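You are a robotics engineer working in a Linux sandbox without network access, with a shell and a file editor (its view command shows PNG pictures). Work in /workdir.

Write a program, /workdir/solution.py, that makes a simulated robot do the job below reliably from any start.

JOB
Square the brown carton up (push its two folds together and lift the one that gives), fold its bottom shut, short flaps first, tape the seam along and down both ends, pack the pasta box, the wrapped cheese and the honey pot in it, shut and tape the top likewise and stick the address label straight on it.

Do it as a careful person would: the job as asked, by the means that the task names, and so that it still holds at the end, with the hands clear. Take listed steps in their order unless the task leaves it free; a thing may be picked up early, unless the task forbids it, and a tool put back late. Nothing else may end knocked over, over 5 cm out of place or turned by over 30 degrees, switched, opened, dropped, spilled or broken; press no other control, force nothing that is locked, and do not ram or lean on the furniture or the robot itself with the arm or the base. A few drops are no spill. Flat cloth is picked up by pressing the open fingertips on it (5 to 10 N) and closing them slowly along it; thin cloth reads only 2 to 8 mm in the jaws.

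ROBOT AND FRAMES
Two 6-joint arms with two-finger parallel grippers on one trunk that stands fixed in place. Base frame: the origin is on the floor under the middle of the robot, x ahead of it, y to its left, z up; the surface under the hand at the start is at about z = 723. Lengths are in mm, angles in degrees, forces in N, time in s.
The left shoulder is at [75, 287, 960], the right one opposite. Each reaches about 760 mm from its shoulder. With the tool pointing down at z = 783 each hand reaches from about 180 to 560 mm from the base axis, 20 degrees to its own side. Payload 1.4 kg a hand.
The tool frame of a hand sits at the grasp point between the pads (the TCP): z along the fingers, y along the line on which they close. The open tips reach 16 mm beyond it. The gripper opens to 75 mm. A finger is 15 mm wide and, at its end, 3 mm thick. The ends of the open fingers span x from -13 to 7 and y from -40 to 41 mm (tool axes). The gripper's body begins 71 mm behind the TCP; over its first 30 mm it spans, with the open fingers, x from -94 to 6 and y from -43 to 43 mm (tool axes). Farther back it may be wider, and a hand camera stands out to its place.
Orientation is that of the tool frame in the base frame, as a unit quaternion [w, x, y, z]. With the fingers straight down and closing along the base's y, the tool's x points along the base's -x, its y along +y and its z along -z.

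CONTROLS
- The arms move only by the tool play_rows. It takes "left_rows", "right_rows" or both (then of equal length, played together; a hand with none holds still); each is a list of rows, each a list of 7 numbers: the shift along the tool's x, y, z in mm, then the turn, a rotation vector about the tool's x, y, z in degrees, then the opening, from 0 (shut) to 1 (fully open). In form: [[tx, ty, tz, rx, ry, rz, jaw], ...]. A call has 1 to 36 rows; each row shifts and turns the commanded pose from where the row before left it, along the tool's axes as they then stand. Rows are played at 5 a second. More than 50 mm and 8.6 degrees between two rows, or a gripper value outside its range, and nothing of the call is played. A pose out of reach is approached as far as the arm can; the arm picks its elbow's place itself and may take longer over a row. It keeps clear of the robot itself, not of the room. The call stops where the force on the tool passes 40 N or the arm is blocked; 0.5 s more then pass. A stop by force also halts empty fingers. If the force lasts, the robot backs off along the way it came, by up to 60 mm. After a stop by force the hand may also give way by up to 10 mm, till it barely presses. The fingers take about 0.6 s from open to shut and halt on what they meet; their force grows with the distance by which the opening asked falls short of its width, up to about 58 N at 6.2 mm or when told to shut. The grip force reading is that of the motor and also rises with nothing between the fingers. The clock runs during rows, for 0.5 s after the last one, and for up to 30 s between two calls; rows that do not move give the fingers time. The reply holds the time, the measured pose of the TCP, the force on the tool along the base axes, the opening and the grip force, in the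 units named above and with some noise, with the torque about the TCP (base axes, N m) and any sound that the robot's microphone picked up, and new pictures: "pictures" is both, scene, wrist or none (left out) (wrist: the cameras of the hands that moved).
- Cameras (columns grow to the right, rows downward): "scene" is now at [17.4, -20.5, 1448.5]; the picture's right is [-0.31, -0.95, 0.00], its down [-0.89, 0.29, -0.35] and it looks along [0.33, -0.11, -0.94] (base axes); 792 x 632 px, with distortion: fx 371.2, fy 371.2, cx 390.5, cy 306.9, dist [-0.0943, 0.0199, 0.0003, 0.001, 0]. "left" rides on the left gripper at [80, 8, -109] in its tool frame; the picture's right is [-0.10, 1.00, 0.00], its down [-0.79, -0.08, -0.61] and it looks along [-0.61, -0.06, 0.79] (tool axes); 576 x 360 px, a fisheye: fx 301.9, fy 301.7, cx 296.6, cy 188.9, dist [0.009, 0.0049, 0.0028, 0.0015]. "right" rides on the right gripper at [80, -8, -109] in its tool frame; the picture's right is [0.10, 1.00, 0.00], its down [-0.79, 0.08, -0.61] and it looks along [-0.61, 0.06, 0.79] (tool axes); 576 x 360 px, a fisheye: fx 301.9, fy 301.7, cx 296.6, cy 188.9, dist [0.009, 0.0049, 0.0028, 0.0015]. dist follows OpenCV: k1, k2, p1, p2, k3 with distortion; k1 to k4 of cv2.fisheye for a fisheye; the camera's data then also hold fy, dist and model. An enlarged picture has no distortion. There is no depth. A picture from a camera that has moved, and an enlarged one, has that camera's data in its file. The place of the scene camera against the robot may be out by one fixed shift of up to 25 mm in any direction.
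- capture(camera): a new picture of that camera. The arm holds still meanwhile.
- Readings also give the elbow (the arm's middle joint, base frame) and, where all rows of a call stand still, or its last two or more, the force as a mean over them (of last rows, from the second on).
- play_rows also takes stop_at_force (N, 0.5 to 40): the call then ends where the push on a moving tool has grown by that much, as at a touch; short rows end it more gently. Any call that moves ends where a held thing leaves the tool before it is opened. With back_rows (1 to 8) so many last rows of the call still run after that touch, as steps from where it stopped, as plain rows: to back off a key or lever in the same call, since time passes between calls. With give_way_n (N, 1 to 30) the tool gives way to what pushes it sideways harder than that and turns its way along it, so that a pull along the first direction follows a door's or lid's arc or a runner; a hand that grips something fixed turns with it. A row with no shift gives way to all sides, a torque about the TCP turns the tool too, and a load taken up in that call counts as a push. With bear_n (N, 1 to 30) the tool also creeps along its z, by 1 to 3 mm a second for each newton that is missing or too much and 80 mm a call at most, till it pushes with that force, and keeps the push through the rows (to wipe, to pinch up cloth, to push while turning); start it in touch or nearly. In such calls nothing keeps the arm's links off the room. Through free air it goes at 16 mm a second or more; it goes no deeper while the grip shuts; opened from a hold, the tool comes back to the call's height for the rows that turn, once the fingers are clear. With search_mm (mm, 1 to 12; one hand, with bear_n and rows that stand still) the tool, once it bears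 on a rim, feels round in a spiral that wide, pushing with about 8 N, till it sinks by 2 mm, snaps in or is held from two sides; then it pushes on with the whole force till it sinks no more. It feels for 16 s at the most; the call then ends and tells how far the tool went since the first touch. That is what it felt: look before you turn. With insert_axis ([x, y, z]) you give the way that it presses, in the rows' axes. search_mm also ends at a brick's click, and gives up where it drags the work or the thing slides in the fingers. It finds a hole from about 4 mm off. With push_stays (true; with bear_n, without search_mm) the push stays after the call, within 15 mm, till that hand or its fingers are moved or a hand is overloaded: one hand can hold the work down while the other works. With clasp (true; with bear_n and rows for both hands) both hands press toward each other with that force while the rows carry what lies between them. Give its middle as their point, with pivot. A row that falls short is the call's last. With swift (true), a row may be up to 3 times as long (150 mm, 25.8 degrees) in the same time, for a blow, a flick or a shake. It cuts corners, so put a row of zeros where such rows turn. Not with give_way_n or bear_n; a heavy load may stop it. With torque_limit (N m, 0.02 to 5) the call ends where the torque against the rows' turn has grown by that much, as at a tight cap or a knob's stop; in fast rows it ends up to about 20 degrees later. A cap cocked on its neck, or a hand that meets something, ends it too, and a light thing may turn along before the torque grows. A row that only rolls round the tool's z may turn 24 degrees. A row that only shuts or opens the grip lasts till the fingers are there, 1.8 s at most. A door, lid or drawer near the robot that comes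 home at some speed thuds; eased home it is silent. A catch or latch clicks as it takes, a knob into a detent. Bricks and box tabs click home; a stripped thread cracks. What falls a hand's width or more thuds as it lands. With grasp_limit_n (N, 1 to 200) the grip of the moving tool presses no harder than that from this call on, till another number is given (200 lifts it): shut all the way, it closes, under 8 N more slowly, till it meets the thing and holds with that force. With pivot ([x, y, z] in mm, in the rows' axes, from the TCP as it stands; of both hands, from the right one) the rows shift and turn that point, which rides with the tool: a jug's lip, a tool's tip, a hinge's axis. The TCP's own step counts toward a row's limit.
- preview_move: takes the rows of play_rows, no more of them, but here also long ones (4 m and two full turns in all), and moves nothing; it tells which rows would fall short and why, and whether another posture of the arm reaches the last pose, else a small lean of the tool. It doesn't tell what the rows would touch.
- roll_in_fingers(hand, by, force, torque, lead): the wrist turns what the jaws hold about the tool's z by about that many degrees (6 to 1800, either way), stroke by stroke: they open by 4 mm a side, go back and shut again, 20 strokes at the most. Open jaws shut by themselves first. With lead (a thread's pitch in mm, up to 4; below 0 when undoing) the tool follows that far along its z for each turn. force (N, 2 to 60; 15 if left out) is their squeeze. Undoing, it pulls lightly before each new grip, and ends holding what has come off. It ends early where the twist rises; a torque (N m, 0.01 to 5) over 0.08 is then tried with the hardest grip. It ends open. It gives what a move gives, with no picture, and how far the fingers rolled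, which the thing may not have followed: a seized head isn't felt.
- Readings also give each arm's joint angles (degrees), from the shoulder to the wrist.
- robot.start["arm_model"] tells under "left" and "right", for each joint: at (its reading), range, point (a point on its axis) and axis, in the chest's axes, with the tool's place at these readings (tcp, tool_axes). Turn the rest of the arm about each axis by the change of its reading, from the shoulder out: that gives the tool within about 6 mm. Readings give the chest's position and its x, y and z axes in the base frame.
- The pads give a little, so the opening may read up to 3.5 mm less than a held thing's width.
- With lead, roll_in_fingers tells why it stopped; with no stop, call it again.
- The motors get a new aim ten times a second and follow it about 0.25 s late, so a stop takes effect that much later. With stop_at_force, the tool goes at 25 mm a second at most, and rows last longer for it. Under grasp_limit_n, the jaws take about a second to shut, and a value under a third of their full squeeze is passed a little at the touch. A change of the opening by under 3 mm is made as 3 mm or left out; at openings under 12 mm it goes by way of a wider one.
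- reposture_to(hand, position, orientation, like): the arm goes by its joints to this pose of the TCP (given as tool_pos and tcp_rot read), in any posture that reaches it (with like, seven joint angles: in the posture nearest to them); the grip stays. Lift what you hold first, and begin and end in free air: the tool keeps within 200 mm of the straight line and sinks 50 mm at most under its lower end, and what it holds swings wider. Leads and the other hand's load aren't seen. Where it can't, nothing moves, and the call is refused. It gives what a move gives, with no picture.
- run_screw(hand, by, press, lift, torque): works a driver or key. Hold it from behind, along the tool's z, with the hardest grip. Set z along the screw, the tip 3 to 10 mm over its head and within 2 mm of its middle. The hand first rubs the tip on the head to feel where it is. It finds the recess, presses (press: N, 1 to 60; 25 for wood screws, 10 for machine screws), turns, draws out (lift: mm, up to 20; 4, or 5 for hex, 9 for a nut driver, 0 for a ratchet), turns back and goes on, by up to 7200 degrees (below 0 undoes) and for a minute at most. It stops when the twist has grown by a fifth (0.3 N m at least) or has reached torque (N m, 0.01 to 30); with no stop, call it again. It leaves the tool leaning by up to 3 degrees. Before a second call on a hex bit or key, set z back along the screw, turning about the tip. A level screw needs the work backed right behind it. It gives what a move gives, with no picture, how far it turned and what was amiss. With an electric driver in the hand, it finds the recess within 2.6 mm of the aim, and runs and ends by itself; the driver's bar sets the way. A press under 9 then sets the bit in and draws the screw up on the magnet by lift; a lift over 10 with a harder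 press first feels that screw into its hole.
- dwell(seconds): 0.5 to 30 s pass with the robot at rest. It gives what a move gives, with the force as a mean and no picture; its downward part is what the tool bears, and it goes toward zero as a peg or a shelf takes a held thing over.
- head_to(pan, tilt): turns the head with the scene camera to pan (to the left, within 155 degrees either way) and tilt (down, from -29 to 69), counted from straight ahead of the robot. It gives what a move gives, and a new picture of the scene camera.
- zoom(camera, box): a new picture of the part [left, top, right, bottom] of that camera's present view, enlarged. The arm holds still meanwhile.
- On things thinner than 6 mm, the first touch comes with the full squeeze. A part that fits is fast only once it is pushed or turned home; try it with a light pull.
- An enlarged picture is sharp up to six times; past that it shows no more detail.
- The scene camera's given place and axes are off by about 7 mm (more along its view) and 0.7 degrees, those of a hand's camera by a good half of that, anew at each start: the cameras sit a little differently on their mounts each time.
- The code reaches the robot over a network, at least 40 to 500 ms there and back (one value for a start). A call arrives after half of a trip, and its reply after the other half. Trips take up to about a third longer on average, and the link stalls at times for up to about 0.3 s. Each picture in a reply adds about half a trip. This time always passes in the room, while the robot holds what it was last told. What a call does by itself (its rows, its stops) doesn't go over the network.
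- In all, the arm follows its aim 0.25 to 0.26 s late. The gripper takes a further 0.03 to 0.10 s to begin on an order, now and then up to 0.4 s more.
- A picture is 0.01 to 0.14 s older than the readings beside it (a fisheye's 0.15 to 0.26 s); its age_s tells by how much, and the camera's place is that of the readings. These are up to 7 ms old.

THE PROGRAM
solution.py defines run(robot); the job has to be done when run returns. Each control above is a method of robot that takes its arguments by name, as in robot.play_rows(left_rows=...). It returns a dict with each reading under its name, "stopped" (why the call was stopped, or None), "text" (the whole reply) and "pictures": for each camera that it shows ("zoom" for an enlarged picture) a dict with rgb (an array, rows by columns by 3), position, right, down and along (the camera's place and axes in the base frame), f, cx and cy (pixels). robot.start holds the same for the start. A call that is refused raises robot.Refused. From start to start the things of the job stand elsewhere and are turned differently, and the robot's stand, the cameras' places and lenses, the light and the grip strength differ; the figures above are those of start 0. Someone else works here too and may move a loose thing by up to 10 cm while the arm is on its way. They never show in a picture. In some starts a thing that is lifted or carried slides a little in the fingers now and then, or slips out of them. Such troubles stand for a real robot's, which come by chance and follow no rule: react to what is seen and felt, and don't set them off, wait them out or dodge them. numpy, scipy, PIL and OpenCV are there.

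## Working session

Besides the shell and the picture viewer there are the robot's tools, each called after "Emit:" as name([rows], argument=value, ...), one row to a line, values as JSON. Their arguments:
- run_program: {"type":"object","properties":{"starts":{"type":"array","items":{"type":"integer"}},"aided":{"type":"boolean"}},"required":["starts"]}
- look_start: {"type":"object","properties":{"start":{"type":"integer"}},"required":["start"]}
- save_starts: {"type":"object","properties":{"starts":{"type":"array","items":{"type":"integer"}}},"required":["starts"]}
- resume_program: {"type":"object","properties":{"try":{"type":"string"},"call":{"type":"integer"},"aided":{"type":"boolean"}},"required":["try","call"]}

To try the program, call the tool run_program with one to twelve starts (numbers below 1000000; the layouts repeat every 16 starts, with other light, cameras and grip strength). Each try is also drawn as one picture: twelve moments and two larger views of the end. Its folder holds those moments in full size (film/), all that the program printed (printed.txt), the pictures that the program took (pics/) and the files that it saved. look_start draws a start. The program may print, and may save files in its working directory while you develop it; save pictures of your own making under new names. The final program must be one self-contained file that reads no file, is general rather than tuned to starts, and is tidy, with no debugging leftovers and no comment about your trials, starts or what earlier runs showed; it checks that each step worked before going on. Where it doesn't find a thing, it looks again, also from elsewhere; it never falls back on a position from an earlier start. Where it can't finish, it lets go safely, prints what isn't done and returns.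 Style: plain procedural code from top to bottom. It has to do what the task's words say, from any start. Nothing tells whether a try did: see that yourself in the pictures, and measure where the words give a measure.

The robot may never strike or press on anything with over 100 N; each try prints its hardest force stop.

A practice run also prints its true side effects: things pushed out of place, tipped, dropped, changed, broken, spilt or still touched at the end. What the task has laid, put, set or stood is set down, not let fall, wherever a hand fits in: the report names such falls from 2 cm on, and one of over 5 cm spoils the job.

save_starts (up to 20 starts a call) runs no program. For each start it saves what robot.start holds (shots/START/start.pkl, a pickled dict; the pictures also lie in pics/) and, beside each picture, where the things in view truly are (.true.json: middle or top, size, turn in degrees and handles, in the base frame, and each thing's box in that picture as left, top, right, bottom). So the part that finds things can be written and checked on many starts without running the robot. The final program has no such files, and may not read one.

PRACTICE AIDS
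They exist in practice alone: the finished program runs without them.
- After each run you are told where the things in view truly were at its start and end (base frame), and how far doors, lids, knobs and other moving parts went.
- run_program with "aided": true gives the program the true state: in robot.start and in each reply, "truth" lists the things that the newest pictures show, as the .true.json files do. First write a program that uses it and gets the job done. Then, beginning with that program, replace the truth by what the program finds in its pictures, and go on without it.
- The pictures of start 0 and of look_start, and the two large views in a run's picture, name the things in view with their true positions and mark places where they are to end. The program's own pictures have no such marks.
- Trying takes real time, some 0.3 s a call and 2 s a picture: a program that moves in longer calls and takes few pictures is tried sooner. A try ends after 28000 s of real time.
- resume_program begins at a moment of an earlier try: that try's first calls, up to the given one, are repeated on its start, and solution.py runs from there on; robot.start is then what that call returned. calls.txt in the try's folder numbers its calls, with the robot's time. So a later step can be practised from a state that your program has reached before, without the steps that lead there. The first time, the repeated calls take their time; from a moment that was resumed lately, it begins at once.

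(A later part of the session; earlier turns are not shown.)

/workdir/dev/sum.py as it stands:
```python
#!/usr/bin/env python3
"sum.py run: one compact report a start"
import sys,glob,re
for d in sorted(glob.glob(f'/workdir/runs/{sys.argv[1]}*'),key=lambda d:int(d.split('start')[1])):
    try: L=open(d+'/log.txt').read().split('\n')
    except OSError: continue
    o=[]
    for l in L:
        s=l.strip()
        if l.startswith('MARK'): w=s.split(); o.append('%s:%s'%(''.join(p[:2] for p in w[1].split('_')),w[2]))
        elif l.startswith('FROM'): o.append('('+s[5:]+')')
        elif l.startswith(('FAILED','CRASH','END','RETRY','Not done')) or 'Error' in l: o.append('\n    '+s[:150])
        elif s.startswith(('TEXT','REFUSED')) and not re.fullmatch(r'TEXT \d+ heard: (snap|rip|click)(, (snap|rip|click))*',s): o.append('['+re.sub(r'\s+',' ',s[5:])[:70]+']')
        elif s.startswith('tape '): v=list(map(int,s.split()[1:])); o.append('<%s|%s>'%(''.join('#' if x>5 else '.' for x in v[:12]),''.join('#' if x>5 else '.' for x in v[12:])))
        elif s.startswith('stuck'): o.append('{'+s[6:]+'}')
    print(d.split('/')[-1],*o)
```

Emit:
run_program(starts=[96,97,98,99,100,101,102,103,104,105,108,109], aided=true)

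```text
start 96: the program ran to its end; ended at 278 s after 118 calls; force stops 0; side effects: none; picture: runs/115_start96/film.png
truly, at the start (base frame, mm): pasta box middle [340.0, 210.0, 750.0], turned -87.0 degrees; brown carton inside top [310.0, -35.0, 806.0], turned -90.0 degrees; wrapped cheese middle [230.0, 200.0, 740.0], turned -147.0 degrees; honey pot middle [317.0, -559.0, 751.0], turned -86.0 degrees; address label middle [480.0, 200.0, 795.0], turned -90.0 degrees; brown carton back bottom flap middle [264.0, -195.0, 734.0], turned to 0.0 degrees (shut 90.0, open 0.0); brown carton back wall middle [355.0, -195.0, 734.0], turned to 178.0 degrees (shut 90.0, open 0.0); brown carton front bottom flap middle [264.0, -35.0, 725.0], turned to 0.0 degrees (shut 90.0, open 0.0); brown carton left bottom flap middle [268.0, 5.0, 731.0], turned to 0.0 degrees (shut 90.0, open 0.0); brown carton left wall middle [355.0, 5.0, 731.0], turned to 2.0 degrees (shut 90.0, open 0.0); brown carton back top flap middle [446.0, -195.0, 734.0], turned to 0.0 degrees (shut 90.0, open 0.0); brown carton front top flap middle [446.0, -35.0, 725.0], turned to 0.0 degrees (shut 90.0, open 0.0); brown carton left top flap middle [442.0, 5.0, 731.0], turned to 0.0 degrees (shut 90.0, open 0.0); red tape gun middle [358.0, -420.0, 749.0], turned 0.0 degrees; label feeder middle [506.0, 200.0, 757.0], turned -90.0 degrees
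truly, at the end (base frame, mm): brown carton middle [444.0, -72.0, 725.0], turned -99.0 degrees; pasta box middle [340.0, 210.0, 750.0], turned -87.0 degrees; brown carton inside top [400.0, -65.0, 806.0], turned -99.0 degrees; wrapped cheese middle [230.0, 200.0, 740.0], turned -147.0 degrees; honey pot middle [317.0, -559.0, 751.0], turned -86.0 degrees; address label middle [480.0, 200.0, 795.0], turned -90.0 degrees; red tape gun middle [358.0, -420.0, 749.0], turned 0.0 degrees; carton leaflet middle [649.0, -425.0, 853.0], turned -90.0 degrees; brown carton right bottom flap middle [339.0, -173.0, 806.0], turned to 0.0 degrees (shut 90.0, open 0.0); brown carton right wall middle [426.0, -187.0, 807.0], turned to 93.6 degrees (shut 90.0, open 0.0); brown carton right top flap middle [512.0, -200.0, 806.0], turned to 0.3 degrees (shut 90.0, open 0.0); label feeder middle [506.0, 200.0, 757.0], turned -90.0 degrees
truly, parts that move: brown carton back bottom flap turns from 90 (shut) to 0 (open) degrees: 0 at the start, 0 to 0 on the way, 0 at the end; brown carton back wall turns from 90 (shut) to 0 (open) degrees: 178 at the start, 45 to 178 on the way, 86.4 at the end; brown carton front bottom flap turns from 90 (shut) to 0 (open) degrees: 0 at the start, 0 to 0.4 on the way, 0.4 at the end; brown carton left bottom flap turns from 90 (shut) to 0 (open) degrees: 0 at the start, 0 to 0 on the way, 0 at the end; brown carton left wall turns from 90 (shut) to 0 (open) degrees: 2 at the start, 2 to 135 on the way, 93.6 at the end; brown carton back top flap turns from 90 (shut) to 0 (open) degrees: 0 at the start, 0 to 0 on the way, 0 at the end; brown carton front top flap turns from 90 (shut) to 0 (open) degrees: 0 at the start, 0 to 4.8 on the way, 0.9 at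 the end; brown carton left top flap turns from 90 (shut) to 0 (open) degrees: 0 at the start, 0 to 0.1 on the way, 0.1 at the end

start 97: the program ran to its end; ended at 252 s after 126 calls; force stops 1, the hardest at 40 N; side effects: none; picture: runs/115_start97/film.png
truly, at the start (base frame, mm): brown carton middle [347.0, -33.0, 725.0], turned -71.0 degrees; pasta box middle [466.0, 378.0, 750.0], turned -25.0 degrees; brown carton inside top [305.0, -48.0, 806.0], turned -71.0 degrees; wrapped cheese middle [313.0, 285.0, 740.0], turned -74.0 degrees; honey pot middle [277.0, -519.0, 751.0], turned 102.0 degrees; address label middle [634.0, 184.0, 795.0], turned -87.0 degrees; brown carton front bottom flap middle [261.0, -63.0, 725.0], turned to 0.0 degrees (shut 90.0, open 0.0); brown carton left wall middle [334.0, 5.0, 731.0], turned to 2.0 degrees (shut 90.0, open 0.0); brown carton left bottom flap middle [251.0, -24.0, 731.0], turned to 0.0 degrees (shut 90.0, open 0.0); brown carton back wall middle [400.0, -184.0, 734.0], turned to 178.0 degrees (shut 90.0, open 0.0); brown carton back bottom flap middle [314.0, -214.0, 734.0], turned to 0.0 degrees (shut 90.0, open 0.0); brown carton left top flap middle [416.0, 34.0, 731.0], turned to 0.0 degrees (shut 90.0, open 0.0); brown carton front top flap middle [433.0, -3.0, 725.0], turned to 0.0 degrees (shut 90.0, open 0.0); brown carton back top flap middle [486.0, -154.0, 734.0], turned to 0.0 degrees (shut 90.0, open 0.0); red tape gun middle [406.0, -376.0, 749.0], turned 0.0 degrees; label feeder middle [660.0, 185.0, 757.0], turned -87.0 degrees
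truly, at the end (base frame, mm): brown carton middle [408.0, -70.0, 725.0], turned -97.0 degrees; pasta box middle [466.0, 378.0, 750.0], turned -25.0 degrees; brown carton inside top [364.0, -64.0, 806.0], turned -97.0 degrees; wrapped cheese middle [313.0, 285.0, 740.0], turned -74.0 degrees; honey pot middle [277.0, -519.0, 751.0], turned 102.0 degrees; address label middle [634.0, 184.0, 795.0], turned -87.0 degrees; red tape gun middle [406.0, -376.0, 749.0], turned 0.0 degrees; brown carton right wall middle [393.0, -189.0, 807.0], turned to 90.8 degrees (shut 90.0, open 0.0); brown carton right bottom flap middle [306.0, -178.0, 807.0], turned to 0.2 degrees (shut 90.0, open 0.0); brown carton right top flap middle [480.0, -200.0, 807.0], turned to 0.1 degrees (shut 90.0, open 0.0)
truly, parts that move: brown carton front bottom flap turns from 90 (shut) to 0 (open) degrees: 0 at the start, 0 to 0.4 on the way, 0.3 at the end; brown carton left wall turns from 90 (shut) to 0 (open) degrees: 2 at the start, 2 to 133.8 on the way, 90.8 at the end; brown carton left bottom flap turns from 90 (shut) to 0 (open) degrees: 0 at the start, -0.1 to 0 on the way, -0 at the end; brown carton back wall turns from 90 (shut) to 0 (open) degrees: 178 at the start, 46.2 to 178 on the way, 89.2 at the end; brown carton back bottom flap turns from 90 (shut) to 0 (open) degrees: 0 at the start, 0 to 0.1 on the way, 0.1 at the end; brown carton left top flap turns from 90 (shut) to 0 (open) degrees: 0 at the start, 0 to 0.2 on the way, 0.2 at the end; brown carton front top flap turns from 90 (shut) to 0 (open) degrees: 0 at the start, 0 to 0.1 on the way, 0.1 at the end; brown carton back top flap turns from 90 (shut) to 0 (open) degrees: 0 at the start, 0 to 0.3 on the way, 0.3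 at the end

start 98: the program ran to its end; ended at 249 s after 119 calls; force stops 0; side effects: none; picture: runs/115_start98/film.png
truly, at the start (base frame, mm): pasta box middle [483.0, 317.0, 750.0], turned 14.0 degrees; brown carton inside top [503.0, 112.0, 806.0], turned -116.0 degrees; wrapped cheese middle [380.0, 429.0, 740.0], turned -72.0 degrees; honey pot middle [539.0, -402.0, 751.0], turned 1.0 degrees; address label middle [729.0, 291.0, 795.0], turned -79.0 degrees; brown carton right bottom flap middle [378.0, -50.0, 728.0], turned to -0.0 degrees (shut 90.0, open 0.0); brown carton back bottom flap middle [392.0, -12.0, 734.0], turned to 0.0 degrees (shut 90.0, open 0.0); brown carton back wall middle [474.0, -52.0, 734.0], turned to 178.0 degrees (shut 90.0, open 0.0); brown carton back top flap middle [556.0, -91.0, 734.0], turned to 0.0 degrees (shut 90.0, open 0.0); brown carton front bottom flap middle [461.0, 132.0, 725.0], turned to 0.0 degrees (shut 90.0, open 0.0); brown carton left bottom flap middle [482.0, 166.0, 731.0], turned to 0.0 degrees (shut 90.0, open 0.0); red tape gun middle [519.0, -293.0, 749.0], turned -1.0 degrees; brown carton left wall middle [561.0, 129.0, 731.0], turned to 2.0 degrees (shut 90.0, open 0.0); brown carton front top flap middle [626.0, 53.0, 725.0], turned to 0.0 degrees (shut 90.0, open 0.0); brown carton left top flap middle [639.0, 91.0, 731.0], turned to 0.0 degrees (shut 90.0, open 0.0)
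truly, at the end (base frame, mm): brown carton middle [475.0, -16.0, 725.0], turned -97.0 degrees; pasta box middle [483.0, 317.0, 750.0], turned 14.0 degrees; brown carton inside top [431.0, -10.0, 806.0], turned -97.0 degrees; wrapped cheese middle [380.0, 429.0, 740.0], turned -72.0 degrees; honey pot middle [539.0, -402.0, 751.0], turned 1.0 degrees; address label middle [729.0, 291.0, 795.0], turned -79.0 degrees; red tape gun middle [519.0, -293.0, 749.0], turned -1.0 degrees
truly, parts that move: brown carton right bottom flap turns from 90 (shut) to 0 (open) degrees: -0 at the start, -0 to -0 on the way, -0 at the end; brown carton back bottom flap turns from 90 (shut) to 0 (open) degrees: 0 at the start, 0 to 0 on the way, 0 at the end; brown carton back wall turns from 90 (shut) to 0 (open) degrees: 178 at the start, 45 to 178 on the way, 86.9 at the end; brown carton back top flap turns from 90 (shut) to 0 (open) degrees: 0 at the start, 0 to 0 on the way, 0 at the end; brown carton front bottom flap turns from 90 (shut) to 0 (open) degrees: 0 at the start, 0 to 0 on the way, 0 at the end; brown carton left bottom flap turns from 90 (shut) to 0 (open) degrees: 0 at the start, 0 to 0 on the way, 0 at the end; brown carton left wall turns from 90 (shut) to 0 (open) degrees: 2 at the start, 2 to 135 on the way, 93.1 at the end; brown carton front top flap turns from 90 (shut) to 0 (open) degrees: 0 at the start, 0 to 0 on the way, 0 at the end

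start 99: the program ran to its end; ended at 230 s after 117 calls; force stops 0; side effects: none; picture: runs/115_start99/film.png
truly, at the start (base frame, mm): pasta box middle [572.0, 415.0, 750.0], turned 106.0 degrees; brown carton inside top [463.0, 145.0, 806.0], turned -100.0 degrees; wrapped cheese middle [368.0, 443.0, 740.0], turned 52.0 degrees; honey pot middle [415.0, -390.0, 751.0], turned -172.0 degrees; address label middle [760.0, 305.0, 795.0], turned -84.0 degrees; brown carton back bottom flap middle [388.0, -4.0, 734.0], turned to 0.0 degrees (shut 90.0, open 0.0); brown carton left bottom flap middle [428.0, 192.0, 731.0], turned to 0.0 degrees (shut 90.0, open 0.0); brown carton front bottom flap middle [417.0, 153.0, 725.0], turned to 0.0 degrees (shut 90.0, open 0.0); brown carton back wall middle [478.0, -21.0, 734.0], turned to 178.0 degrees (shut 90.0, open 0.0); brown carton left wall middle [514.0, 176.0, 731.0], turned to 2.0 degrees (shut 90.0, open 0.0); brown carton back top flap middle [568.0, -37.0, 734.0], turned to 0.0 degrees (shut 90.0, open 0.0); red tape gun middle [524.0, -251.0, 749.0], turned -4.0 degrees; brown carton left top flap middle [600.0, 161.0, 731.0], turned to 0.0 degrees (shut 90.0, open 0.0); brown carton front top flap middle [596.0, 120.0, 725.0], turned to 0.0 degrees (shut 90.0, open 0.0)
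truly, at the end (base frame, mm): brown carton middle [471.0, -11.0, 725.0], turned -96.0 degrees; pasta box middle [572.0, 415.0, 750.0], turned 106.0 degrees; brown carton inside top [426.0, -6.0, 806.0], turned -96.0 degrees; wrapped cheese middle [368.0, 443.0, 740.0], turned 52.0 degrees; honey pot middle [415.0, -390.0, 751.0], turned -172.0 degrees; address label middle [760.0, 305.0, 795.0], turned -84.0 degrees; red tape gun middle [524.0, -251.0, 749.0], turned -4.0 degrees; brown carton right bottom flap middle [371.0, -118.0, 806.0], turned to 0.0 degrees (shut 90.0, open 0.0)
truly, parts that move: brown carton back bottom flap turns from 90 (shut) to 0 (open) degrees: 0 at the start, 0 to 0 on the way, 0 at the end; brown carton left bottom flap turns from 90 (shut) to 0 (open) degrees: 0 at the start, 0 to 0 on the way, -0 at the end; brown carton front bottom flap turns from 90 (shut) to 0 (open) degrees: 0 at the start, 0 to 0.3 on the way, 0.3 at the end; brown carton back wall turns from 90 (shut) to 0 (open) degrees: 178 at the start, 45 to 178 on the way, 86.8 at the end; brown carton left wall turns from 90 (shut) to 0 (open) degrees: 2 at the start, 2 to 135 on the way, 93.2 at the end; brown carton back top flap turns from 90 (shut) to 0 (open) degrees: 0 at the start, 0 to 0 on the way, 0 at the end; brown carton left top flap turns from 90 (shut) to 0 (open) degrees: 0 at the start, 0 to 0 on the way, 0 at the end; brown carton front top flap turns from 90 (shut) to 0 (open) degrees: 0 at the start, 0 to 0 on the way, 0 at the end

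start 100: the program ran to its end; ended at 229 s after 104 calls; force stops 0; side effects: none; picture: runs/115_start100/film.png
truly, at the start (base frame, mm): pasta box middle [370.0, 260.0, 750.0], turned -82.0 degrees; brown carton inside top [337.0, -29.0, 806.0], turned -99.0 degrees; wrapped cheese middle [320.0, 405.0, 740.0], turned -13.0 degrees; honey pot middle [408.0, -543.0, 751.0], turned -33.0 degrees; address label middle [562.0, 274.0, 795.0], turned -70.0 degrees; brown carton back bottom flap middle [267.0, -180.0, 734.0], turned to 0.0 degrees (shut 90.0, open 0.0); brown carton back wall middle [357.0, -194.0, 734.0], turned to 178.0 degrees (shut 90.0, open 0.0); brown carton front bottom flap middle [291.0, -22.0, 725.0], turned to 0.0 degrees (shut 90.0, open 0.0); brown carton left bottom flap middle [301.0, 17.0, 731.0], turned to 0.0 degrees (shut 90.0, open 0.0); brown carton left wall middle [387.0, 4.0, 731.0], turned to 2.0 degrees (shut 90.0, open 0.0); brown carton back top flap middle [447.0, -208.0, 734.0], turned to 0.0 degrees (shut 90.0, open 0.0); brown carton front top flap middle [471.0, -50.0, 725.0], turned to 0.0 degrees (shut 90.0, open 0.0); brown carton left top flap middle [474.0, -9.0, 731.0], turned to 0.0 degrees (shut 90.0, open 0.0); red tape gun middle [398.0, -394.0, 749.0], turned 9.0 degrees; label feeder middle [586.0, 283.0, 757.0], turned -70.0 degrees
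truly, at the end (base frame, mm): brown carton middle [449.0, -63.0, 725.0], turned -103.0 degrees; pasta box middle [370.0, 260.0, 750.0], turned -82.0 degrees; brown carton inside top [406.0, -52.0, 806.0], turned -103.0 degrees; honey pot middle [408.0, -543.0, 751.0], turned -33.0 degrees; address label middle [562.0, 274.0, 795.0], turned -70.0 degrees; red tape gun middle [398.0, -394.0, 749.0], turned 9.0 degrees; brown carton right wall middle [421.0, -185.0, 807.0], turned to 87.0 degrees (shut 90.0, open 0.0); brown carton right bottom flap middle [335.0, -165.0, 806.0], turned to 0.0 degrees (shut 90.0, open 0.0); brown carton right top flap middle [506.0, -205.0, 806.0], turned to 0.1 degrees (shut 90.0, open 0.0); label feeder middle [586.0, 283.0, 757.0], turned -70.0 degrees
truly, parts that move: brown carton back bottom flap turns from 90 (shut) to 0 (open) degrees: 0 at the start, 0 to 0 on the way, 0 at the end; brown carton back wall turns from 90 (shut) to 0 (open) degrees: 178 at the start, 45 to 178 on the way, 93 at the end; brown carton front bottom flap turns from 90 (shut) to 0 (open) degrees: 0 at the start, 0 to 0 on the way, 0 at the end; brown carton left bottom flap turns from 90 (shut) to 0 (open) degrees: 0 at the start, 0 to 0 on the way, -0 at the end; brown carton left wall turns from 90 (shut) to 0 (open) degrees: 2 at the start, 2 to 135 on the way, 87 at the end; brown carton back top flap turns from 90 (shut) to 0 (open) degrees: 0 at the start, 0 to 0 on the way, 0 at the end; brown carton front top flap turns from 90 (shut) to 0 (open) degrees: 0 at the start, 0 to 4.7 on the way, 1.3 at the end; brown carton left top flap turns from 90 (shut) to 0 (open) degrees: 0 at the start, 0 to 0 on the way, -0 at the end

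start 101: the program ran to its end; ended at 283 s after 125 calls; force stops 0; side effects: none; picture: runs/115_start101/film.png
truly, at the start (base frame, mm): brown carton middle [347.0, 25.0, 725.0], turned -69.0 degrees; pasta box middle [386.0, 385.0, 750.0], turned -60.0 degrees; brown carton inside top [306.0, 9.0, 806.0], turned -69.0 degrees; wrapped cheese middle [281.0, 316.0, 740.0], turned -72.0 degrees; honey pot middle [280.0, -481.0, 751.0], turned 53.0 degrees; address label middle [569.0, 311.0, 795.0], turned -81.0 degrees; brown carton front bottom flap middle [262.0, -8.0, 725.0], turned to 0.0 degrees (shut 90.0, open 0.0); brown carton left bottom flap middle [251.0, 30.0, 731.0], turned to 0.0 degrees (shut 90.0, open 0.0); brown carton back bottom flap middle [321.0, -157.0, 734.0], turned to 0.0 degrees (shut 90.0, open 0.0); brown carton left wall middle [333.0, 62.0, 731.0], turned to 2.0 degrees (shut 90.0, open 0.0); brown carton back wall middle [406.0, -124.0, 734.0], turned to 178.0 degrees (shut 90.0, open 0.0); brown carton front top flap middle [432.0, 58.0, 725.0], turned to 0.0 degrees (shut 90.0, open 0.0); brown carton left top flap middle [414.0, 94.0, 731.0], turned to 0.0 degrees (shut 90.0, open 0.0); brown carton back top flap middle [491.0, -91.0, 734.0], turned to 0.0 degrees (shut 90.0, open 0.0); red tape gun middle [411.0, -343.0, 749.0], turned -4.0 degrees
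truly, at the end (base frame, mm): brown carton middle [438.0, -6.0, 725.0], turned -104.0 degrees; pasta box middle [386.0, 385.0, 750.0], turned -60.0 degrees; brown carton inside top [394.0, 5.0, 806.0], turned -104.0 degrees; wrapped cheese middle [281.0, 316.0, 740.0], turned -72.0 degrees; honey pot middle [280.0, -481.0, 751.0], turned 53.0 degrees; address label middle [569.0, 311.0, 795.0], turned -81.0 degrees; red tape gun middle [411.0, -343.0, 749.0], turned -4.0 degrees; label feeder middle [595.0, 315.0, 757.0], turned -81.0 degrees; brown carton left bottom flap middle [384.0, 138.0, 806.0], turned to 0.1 degrees (shut 90.0, open 0.0)
truly, parts that move: brown carton front bottom flap turns from 90 (shut) to 0 (open) degrees: 0 at the start, 0 to 0 on the way, 0 at the end; brown carton left bottom flap turns from 90 (shut) to 0 (open) degrees: 0 at the start, 0 to 0.1 on the way, 0.1 at the end; brown carton back bottom flap turns from 90 (shut) to 0 (open) degrees: 0 at the start, 0 to 0.1 on the way, 0.1 at the end; brown carton left wall turns from 90 (shut) to 0 (open) degrees: 2 at the start, 2 to 135 on the way, 93.2 at the end; brown carton back wall turns from 90 (shut) to 0 (open) degrees: 178 at the start, 45 to 178 on the way, 86.8 at the end; brown carton front top flap turns from 90 (shut) to 0 (open) degrees: 0 at the start, 0 to 0.1 on the way, 0 at the end; brown carton left top flap turns from 90 (shut) to 0 (open) degrees: 0 at the start, 0 to 0.1 on the way, 0.1 at the end; brown carton back top flap turns from 90 (shut) to 0 (open) degrees: 0 at the start, 0 to 0.2 on the way, 0.2 at the end

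start 102: the program ran to its end; ended at 271 s after 119 calls; force stops 0; side effects: none; picture: runs/115_start102/film.png
truly, at the start (base frame, mm): pasta box middle [402.0, 379.0, 750.0], turned 109.0 degrees; brown carton inside top [323.0, 27.0, 806.0], turned -83.0 degrees; wrapped cheese middle [277.0, 313.0, 740.0], turned -92.0 degrees; honey pot middle [313.0, -483.0, 751.0], turned 83.0 degrees; address label middle [539.0, 347.0, 795.0], turned -113.0 degrees; brown carton front bottom flap middle [277.0, 22.0, 725.0], turned to 0.0 degrees (shut 90.0, open 0.0); brown carton back bottom flap middle [295.0, -137.0, 734.0], turned to 0.0 degrees (shut 90.0, open 0.0); brown carton left bottom flap middle [276.0, 62.0, 731.0], turned to 0.0 degrees (shut 90.0, open 0.0); brown carton back wall middle [386.0, -126.0, 734.0], turned to 178.0 degrees (shut 90.0, open 0.0); brown carton left wall middle [362.0, 72.0, 731.0], turned to 2.0 degrees (shut 90.0, open 0.0); brown carton front top flap middle [458.0, 43.0, 725.0], turned to 0.0 degrees (shut 90.0, open 0.0); brown carton back top flap middle [477.0, -115.0, 734.0], turned to 0.0 degrees (shut 90.0, open 0.0); brown carton left top flap middle [449.0, 83.0, 731.0], turned to 0.0 degrees (shut 90.0, open 0.0); red tape gun middle [418.0, -326.0, 749.0], turned -1.0 degrees; label feeder middle [563.0, 337.0, 757.0], turned -113.0 degrees
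truly, at the end (base frame, mm): brown carton middle [448.0, -25.0, 725.0], turned -98.0 degrees; pasta box middle [402.0, 379.0, 750.0], turned 109.0 degrees; brown carton inside top [404.0, -19.0, 806.0], turned -98.0 degrees; wrapped cheese middle [277.0, 313.0, 740.0], turned -92.0 degrees; honey pot middle [313.0, -483.0, 751.0], turned 83.0 degrees; address label middle [539.0, 347.0, 795.0], turned -113.0 degrees; red tape gun middle [418.0, -326.0, 749.0], turned -1.0 degrees; label feeder middle [563.0, 337.0, 757.0], turned -113.0 degrees; brown carton right bottom flap middle [345.0, -130.0, 806.0], turned to 0.0 degrees (shut 90.0, open 0.0); brown carton right wall middle [432.0, -141.0, 807.0], turned to 93.3 degrees (shut 90.0, open 0.0)
truly, parts that move: brown carton front bottom flap turns from 90 (shut) to 0 (open) degrees: 0 at the start, 0 to 0.6 on the way, 0.6 at the end; brown carton back bottom flap turns from 90 (shut) to 0 (open) degrees: 0 at the start, 0 to 0 on the way, 0 at the end; brown carton left bottom flap turns from 90 (shut) to 0 (open) degrees: 0 at the start, 0 to 0 on the way, -0 at the end; brown carton back wall turns from 90 (shut) to 0 (open) degrees: 178 at the start, 45 to 178 on the way, 86.7 at the end; brown carton left wall turns from 90 (shut) to 0 (open) degrees: 2 at the start, 2 to 135 on the way, 93.3 at the end; brown carton front top flap turns from 90 (shut) to 0 (open) degrees: 0 at the start, 0 to 2 on the way, 1.1 at the end; brown carton back top flap turns from 90 (shut) to 0 (open) degrees: 0 at the start, 0 to 0 on the way, 0 at the end; brown carton left top flap turns from 90 (shut) to 0 (open) degrees: 0 at the start, 0 to 0.4 on the way, 0.4 at the end

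start 103: the program ran to its end; ended at 262 s after 117 calls; force stops 0; side effects: none; picture: runs/115_start103/film.png
truly, at the start (base frame, mm): brown carton middle [317.0, 16.0, 725.0], turned -84.0 degrees; pasta box middle [403.0, 271.0, 750.0], turned 16.0 degrees; brown carton inside top [273.0, 11.0, 806.0], turned -84.0 degrees; wrapped cheese middle [271.0, 322.0, 740.0], turned -164.0 degrees; honey pot middle [339.0, -452.0, 751.0], turned 59.0 degrees; address label middle [564.0, 333.0, 795.0], turned -112.0 degrees; brown carton front bottom flap middle [226.0, 6.0, 725.0], turned to 0.0 degrees (shut 90.0, open 0.0); brown carton back bottom flap middle [243.0, -153.0, 734.0], turned to 0.0 degrees (shut 90.0, open 0.0); brown carton back wall middle [334.0, -143.0, 734.0], turned to 178.0 degrees (shut 90.0, open 0.0); brown carton left bottom flap middle [226.0, 47.0, 731.0], turned to 0.0 degrees (shut 90.0, open 0.0); brown carton left wall middle [313.0, 56.0, 731.0], turned to 2.0 degrees (shut 90.0, open 0.0); brown carton left top flap middle [400.0, 65.0, 731.0], turned to 0.0 degrees (shut 90.0, open 0.0); brown carton front top flap middle [408.0, 26.0, 725.0], turned to 0.0 degrees (shut 90.0, open 0.0); brown carton back top flap middle [425.0, -133.0, 734.0], turned to 0.0 degrees (shut 90.0, open 0.0); label feeder middle [588.0, 324.0, 757.0], turned -112.0 degrees; red tape gun middle [408.0, -320.0, 749.0], turned 0.0 degrees
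truly, at the end (base frame, mm): brown carton middle [453.0, -36.0, 725.0], turned -99.0 degrees; pasta box middle [429.0, 327.0, 750.0], turned 15.0 degrees; brown carton inside top [409.0, -29.0, 806.0], turned -99.0 degrees; wrapped cheese middle [271.0, 322.0, 740.0], turned -164.0 degrees; honey pot middle [339.0, -452.0, 751.0], turned 59.0 degrees; address label middle [564.0, 333.0, 795.0], turned -112.0 degrees; red tape gun middle [408.0, -320.0, 749.0], turned 0.0 degrees; label feeder middle [588.0, 324.0, 757.0], turned -112.0 degrees; brown carton right bottom flap middle [349.0, -138.0, 806.0], turned to 0.0 degrees (shut 90.0, open 0.0); brown carton right wall middle [435.0, -151.0, 807.0], turned to 93.5 degrees (shut 90.0, open 0.0)
truly, parts that move: brown carton front bottom flap turns from 90 (shut) to 0 (open) degrees: 0 at the start, 0 to 0.1 on the way, 0.1 at the end; brown carton back bottom flap turns from 90 (shut) to 0 (open) degrees: 0 at the start, 0 to 0 on the way, 0 at the end; brown carton back wall turns from 90 (shut) to 0 (open) degrees: 178 at the start, 45 to 178 on the way, 86.5 at the end; brown carton left bottom flap turns from 90 (shut) to 0 (open) degrees: 0 at the start, 0 to 0 on the way, -0 at the end; brown carton left wall turns from 90 (shut) to 0 (open) degrees: 2 at the start, 2 to 135 on the way, 93.5 at the end; brown carton left top flap turns from 90 (shut) to 0 (open) degrees: 0 at the start, 0 to 5 on the way, 1.3 at the end; brown carton front top flap turns from 90 (shut) to 0 (open) degrees: 0 at the start, 0 to 4.8 on the way, 0.8 at the end; brown carton back top flap turns from 90 (shut) to 0 (open) degrees: 0 at the start, 0 to 0 on the way, 0 at the end

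start 104: the program ran to its end; ended at 212 s after 104 calls; force stops 0; side effects: none; picture: runs/115_start104/film.png
truly, at the start (base frame, mm): pasta box middle [392.0, 477.0, 750.0], turned -6.0 degrees; brown carton inside top [460.0, 115.0, 806.0], turned -90.0 degrees; wrapped cheese middle [414.0, 325.0, 740.0], turned -175.0 degrees; honey pot middle [376.0, -453.0, 751.0], turned 50.0 degrees; address label middle [630.0, 350.0, 795.0], turned -90.0 degrees; brown carton back bottom flap middle [414.0, -45.0, 734.0], turned to 0.0 degrees (shut 90.0, open 0.0); brown carton left bottom flap middle [418.0, 155.0, 731.0], turned to 0.0 degrees (shut 90.0, open 0.0); brown carton front bottom flap middle [414.0, 115.0, 725.0], turned to 0.0 degrees (shut 90.0, open 0.0); brown carton left wall middle [505.0, 155.0, 731.0], turned to 2.0 degrees (shut 90.0, open 0.0); brown carton back wall middle [505.0, -45.0, 734.0], turned to 178.0 degrees (shut 90.0, open 0.0); brown carton left top flap middle [592.0, 155.0, 731.0], turned to 0.0 degrees (shut 90.0, open 0.0); label feeder middle [656.0, 350.0, 757.0], turned -90.0 degrees; brown carton front top flap middle [596.0, 115.0, 725.0], turned to 0.0 degrees (shut 90.0, open 0.0); brown carton back top flap middle [596.0, -45.0, 734.0], turned to 0.0 degrees (shut 90.0, open 0.0); red tape gun middle [509.0, -270.0, 749.0], turned 0.0 degrees
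truly, at the end (base frame, mm): brown carton middle [478.0, -21.0, 725.0], turned -95.0 degrees; pasta box middle [392.0, 477.0, 750.0], turned -6.0 degrees; brown carton inside top [434.0, -17.0, 806.0], turned -95.0 degrees; wrapped cheese middle [414.0, 325.0, 740.0], turned -175.0 degrees; honey pot middle [376.0, -453.0, 751.0], turned 50.0 degrees; address label middle [630.0, 350.0, 795.0], turned -90.0 degrees; red tape gun middle [509.0, -270.0, 749.0], turned 0.0 degrees; brown carton right bottom flap middle [381.0, -136.0, 806.0], turned to 0.0 degrees (shut 90.0, open 0.0)
truly, parts that move: brown carton back bottom flap turns from 90 (shut) to 0 (open) degrees: 0 at the start, 0 to 0 on the way, 0 at the end; brown carton left bottom flap turns from 90 (shut) to 0 (open) degrees: 0 at the start, 0 to 0 on the way, -0 at the end; brown carton front bottom flap turns from 90 (shut) to 0 (open) degrees: 0 at the start, 0 to 1.5 on the way, 1.2 at the end; brown carton left wall turns from 90 (shut) to 0 (open) degrees: 2 at the start, 2 to 135 on the way, 88.9 at the end; brown carton back wall turns from 90 (shut) to 0 (open) degrees: 178 at the start, 45 to 178 on the way, 91.1 at the end; brown carton left top flap turns from 90 (shut) to 0 (open) degrees: 0 at the start, 0 to 0 on the way, -0 at the end; brown carton front top flap turns from 90 (shut) to 0 (open) degrees: 0 at the start, 0 to 0.1 on the way, 0.1 at the end; brown carton back top flap turns from 90 (shut) to 0 (open) degrees: 0 at the start, 0 to 0 on the way, 0 at the end

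start 105: the program ran to its end; ended at 235 s after 102 calls; force stops 0; side effects: none; picture: runs/115_start105/film.png
truly, at the start (base frame, mm): pasta box middle [534.0, 461.0, 750.0], turned 21.0 degrees; brown carton inside top [422.0, 156.0, 806.0], turned -81.0 degrees; wrapped cheese middle [392.0, 469.0, 740.0], turned 20.0 degrees; honey pot middle [387.0, -392.0, 751.0], turned -165.0 degrees; address label middle [647.0, 389.0, 795.0], turned -94.0 degrees; brown carton back bottom flap middle [401.0, -10.0, 734.0], turned to 0.0 degrees (shut 90.0, open 0.0); brown carton front bottom flap middle [376.0, 148.0, 725.0], turned to 0.0 degrees (shut 90.0, open 0.0); brown carton back wall middle [492.0, 5.0, 734.0], turned to 178.0 degrees (shut 90.0, open 0.0); brown carton left bottom flap middle [373.0, 188.0, 731.0], turned to 0.0 degrees (shut 90.0, open 0.0); brown carton left wall middle [459.0, 202.0, 731.0], turned to 2.0 degrees (shut 90.0, open 0.0); brown carton back top flap middle [582.0, 20.0, 734.0], turned to 0.0 degrees (shut 90.0, open 0.0); brown carton left top flap middle [546.0, 217.0, 731.0], turned to 0.0 degrees (shut 90.0, open 0.0); red tape gun middle [528.0, -228.0, 749.0], turned 1.0 degrees; brown carton front top flap middle [556.0, 178.0, 725.0], turned to 0.0 degrees (shut 90.0, open 0.0)
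truly, at the end (base frame, mm): brown carton middle [487.0, -20.0, 725.0], turned -95.0 degrees; pasta box middle [534.0, 461.0, 750.0], turned 21.0 degrees; brown carton inside top [442.0, -16.0, 806.0], turned -95.0 degrees; wrapped cheese middle [392.0, 469.0, 740.0], turned 20.0 degrees; honey pot middle [387.0, -392.0, 751.0], turned -165.0 degrees; address label middle [647.0, 389.0, 795.0], turned -94.0 degrees; brown carton right bottom flap middle [389.0, -129.0, 806.0], turned to 0.0 degrees (shut 90.0, open 0.0); label feeder middle [673.0, 388.0, 757.0], turned -94.0 degrees; red tape gun middle [528.0, -228.0, 749.0], turned 1.0 degrees
truly, parts that move: brown carton back bottom flap turns from 90 (shut) to 0 (open) degrees: 0 at the start, 0 to 0 on the way, 0 at the end; brown carton front bottom flap turns from 90 (shut) to 0 (open) degrees: 0 at the start, 0 to 1 on the way, 1 at the end; brown carton back wall turns from 90 (shut) to 0 (open) degrees: 178 at the start, 45 to 178 on the way, 86.7 at the end; brown carton left bottom flap turns from 90 (shut) to 0 (open) degrees: 0 at the start, 0 to 0 on the way, -0 at the end; brown carton left wall turns from 90 (shut) to 0 (open) degrees: 2 at the start, 2 to 135 on the way, 93.3 at the end; brown carton back top flap turns from 90 (shut) to 0 (open) degrees: 0 at the start, 0 to 0 on the way, 0 at the end; brown carton left top flap turns from 90 (shut) to 0 (open) degrees: 0 at the start, 0 to 0 on the way, -0 at the end; brown carton front top flap turns from 90 (shut) to 0 (open) degrees: 0 at the start, 0 to 0 on the way, 0 at the end

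start 108: the program ran to its end; ended at 220 s after 103 calls; force stops 0; side effects: none; picture: runs/115_start108/film.png
truly, at the start (base frame, mm): brown carton middle [450.0, 67.0, 725.0], turned -87.0 degrees; pasta box middle [507.0, 426.0, 750.0], turned 89.0 degrees; brown carton inside top [406.0, 65.0, 806.0], turned -87.0 degrees; wrapped cheese middle [390.0, 324.0, 740.0], turned -136.0 degrees; honey pot middle [480.0, -476.0, 751.0], turned -87.0 degrees; address label middle [664.0, 313.0, 795.0], turned -95.0 degrees; brown carton back bottom flap middle [368.0, -97.0, 734.0], turned to 0.0 degrees (shut 90.0, open 0.0); brown carton left bottom flap middle [361.0, 102.0, 731.0], turned to 0.0 degrees (shut 90.0, open 0.0); brown carton back wall middle [459.0, -92.0, 734.0], turned to 178.0 degrees (shut 90.0, open 0.0); brown carton front bottom flap middle [359.0, 62.0, 725.0], turned to 0.0 degrees (shut 90.0, open 0.0); brown carton left wall middle [448.0, 107.0, 731.0], turned to 2.0 degrees (shut 90.0, open 0.0); brown carton back top flap middle [550.0, -88.0, 734.0], turned to 0.0 degrees (shut 90.0, open 0.0); brown carton left top flap middle [535.0, 112.0, 731.0], turned to 0.0 degrees (shut 90.0, open 0.0); brown carton front top flap middle [541.0, 72.0, 725.0], turned to 0.0 degrees (shut 90.0, open 0.0); red tape gun middle [489.0, -322.0, 749.0], turned 0.0 degrees; label feeder middle [689.0, 310.0, 757.0], turned -95.0 degrees
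truly, at the end (base frame, mm): brown carton middle [475.0, -19.0, 725.0], turned -96.0 degrees; pasta box middle [507.0, 426.0, 750.0], turned 89.0 degrees; brown carton inside top [430.0, -14.0, 806.0], turned -96.0 degrees; wrapped cheese middle [390.0, 324.0, 740.0], turned -136.0 degrees; honey pot middle [480.0, -476.0, 751.0], turned -87.0 degrees; address label middle [664.0, 313.0, 795.0], turned -95.0 degrees; red tape gun middle [489.0, -322.0, 749.0], turned 0.0 degrees; brown carton right bottom flap middle [375.0, -126.0, 806.0], turned to 0.0 degrees (shut 90.0, open 0.0)
truly, parts that move: brown carton back bottom flap turns from 90 (shut) to 0 (open) degrees: 0 at the start, 0 to 0 on the way, 0 at the end; brown carton left bottom flap turns from 90 (shut) to 0 (open) degrees: 0 at the start, 0 to 0 on the way, -0 at the end; brown carton back wall turns from 90 (shut) to 0 (open) degrees: 178 at the start, 45 to 178 on the way, 86.8 at the end; brown carton front bottom flap turns from 90 (shut) to 0 (open) degrees: 0 at the start, 0 to 0 on the way, 0 at the end; brown carton left wall turns from 90 (shut) to 0 (open) degrees: 2 at the start, 2 to 135 on the way, 93.2 at the end; brown carton back top flap turns from 90 (shut) to 0 (open) degrees: 0 at the start, 0 to 0 on the way, 0 at the end; brown carton left top flap turns from 90 (shut) to 0 (open) degrees: 0 at the start, 0 to 0 on the way, -0 at the end; brown carton front top flap turns from 90 (shut) to 0 (open) degrees: 0 at the start, 0 to 0 on the way, 0 at the end

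start 109: the program ran to its end; ended at 221 s after 100 calls; force stops 0; side effects: none; picture: runs/115_start109/film.png
truly, at the start (base frame, mm): brown carton middle [455.0, 65.0, 725.0], turned -90.0 degrees; pasta box middle [471.0, 286.0, 750.0], turned 88.0 degrees; brown carton inside top [410.0, 65.0, 806.0], turned -90.0 degrees; wrapped cheese middle [341.0, 289.0, 740.0], turned 23.0 degrees; honey pot middle [375.0, -431.0, 751.0], turned 39.0 degrees; address label middle [580.0, 300.0, 795.0], turned -90.0 degrees; brown carton back bottom flap middle [364.0, -95.0, 734.0], turned to 0.0 degrees (shut 90.0, open 0.0); brown carton left bottom flap middle [368.0, 105.0, 731.0], turned to 0.0 degrees (shut 90.0, open 0.0); brown carton left wall middle [455.0, 105.0, 731.0], turned to 2.0 degrees (shut 90.0, open 0.0); brown carton front bottom flap middle [364.0, 65.0, 725.0], turned to 0.0 degrees (shut 90.0, open 0.0); brown carton back wall middle [455.0, -95.0, 734.0], turned to 178.0 degrees (shut 90.0, open 0.0); brown carton left top flap middle [542.0, 105.0, 731.0], turned to 0.0 degrees (shut 90.0, open 0.0); label feeder middle [606.0, 300.0, 757.0], turned -90.0 degrees; brown carton front top flap middle [546.0, 65.0, 725.0], turned to 0.0 degrees (shut 90.0, open 0.0); brown carton back top flap middle [546.0, -95.0, 734.0], turned to 0.0 degrees (shut 90.0, open 0.0); red tape gun middle [458.0, -320.0, 749.0], turned 0.0 degrees
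truly, at the end (base frame, mm): brown carton middle [492.0, -24.0, 725.0], turned -103.0 degrees; pasta box middle [471.0, 286.0, 750.0], turned 88.0 degrees; brown carton inside top [449.0, -14.0, 806.0], turned -103.0 degrees; wrapped cheese middle [341.0, 289.0, 740.0], turned 23.0 degrees; honey pot middle [375.0, -431.0, 751.0], turned 39.0 degrees; address label middle [580.0, 300.0, 795.0], turned -90.0 degrees; red tape gun middle [458.0, -320.0, 749.0], turned 0.0 degrees; label feeder middle [606.0, 300.0, 757.0], turned -90.0 degrees
truly, parts that move: brown carton back bottom flap turns from 90 (shut) to 0 (open) degrees: 0 at the start, 0 to 0 on the way, 0 at the end; brown carton left bottom flap turns from 90 (shut) to 0 (open) degrees: 0 at the start, 0 to 3.6 on the way, 1.2 at the end; brown carton left wall turns from 90 (shut) to 0 (open) degrees: 2 at the start, 2 to 135 on the way, 93.2 at the end; brown carton front bottom flap turns from 90 (shut) to 0 (open) degrees: 0 at the start, 0 to 0.1 on the way, 0.1 at the end; brown carton back wall turns from 90 (shut) to 0 (open) degrees: 178 at the start, 45 to 178 on the way, 86.8 at the end; brown carton left top flap turns from 90 (shut) to 0 (open) degrees: 0 at the start, 0 to 0 on the way, -0 at the end; brown carton front top flap turns from 90 (shut) to 0 (open) degrees: 0 at the start, 0 to 1.5 on the way, 1.2 at the end; brown carton back top flap turns from 90 (shut) to 0 (open) degrees: 0 at the start, 0 to 0 on the way, 0 at the end
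```

```bash
cd /workdir && tail -12 runs/115_start96/log.txt | cut -c1-200; python3 dev/sum.py 115 | grep -v CRASH | cut -c1-300
```

```text
CRASH Traceback (most recent call last):
  File "solution.py", line 2702, in run
    if not carry_out(name,step): print('FAILED',name,NCALL[0]); break
           ~~~~~~~~~^^^^^^^^^^^
  File "solution.py", line 2619, in carry_out
    step()
    ~~~~^^
  File "solution.py", line 2170, in stand_up
    set_upright(vec(np.clip(x - 50, 420, 440), np.clip(0, y - 80, y + 80), 0), 90, 3.5)
    ~~~~~~~~~~~^^^^^^^^^^^^^^^^^^^^^^^^^^^^^^^^^^^^^^^^^^^^^^^^^^^^^^^^^^^^^^^^^^^^^^^^
TypeError: set_upright() takes 2 positional arguments but 3 were given

115_start96 ca:56 su:67 squp:117 
    TypeError: set_upright() takes 2 positional arguments but 3 were given
115_start97 ca:56 su:67 [78 stopped in row 8 (left hand): the force on the tool passed its limi] 
    RETRY square_up 78 stopped in row 8 (left hand): the force on the tool passed its limit at 40 N (the readings are from after the squp:125 
    TypeError: set_upright() takes 2 positional arguments but 3 were given
115_start98 ca:56 su:67 squp:118 
    TypeError: set_upright() takes 2 positional arguments but 3 were given
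115_start99 ca:56 su:67 squp:116 
    TypeError: set_upright() takes 2 positional arguments but 3 were given
115_start100 ca:56 su:67 squp:103 
    TypeError: set_upright() takes 2 positional arguments but 3 were given
115_start101 ca:56 su:67 squp:124 
    TypeError: set_upright() takes 2 positional arguments but 3 were given
115_start102 ca:56 su:67 squp:118 
    TypeError: set_upright() takes 2 positional arguments but 3 were given
115_start103 ca:56 su:67 squp:116 
    TypeError: set_upright() takes 2 positional arguments but 3 were given
115_start104 ca:56 su:67 squp:103 
    TypeError: set_upright() takes 2 positional arguments but 3 were given
115_start105 ca:56 su:67 squp:101 
    TypeError: set_upright() takes 2 positional arguments but 3 were given
115_start108 ca:56 su:67 squp:102 
    TypeError: set_upright() takes 2 positional arguments but 3 were given
115_start109 ca:56 su:67 squp:99 
    TypeError: set_upright() takes 2 positional arguments but 3 were given
```

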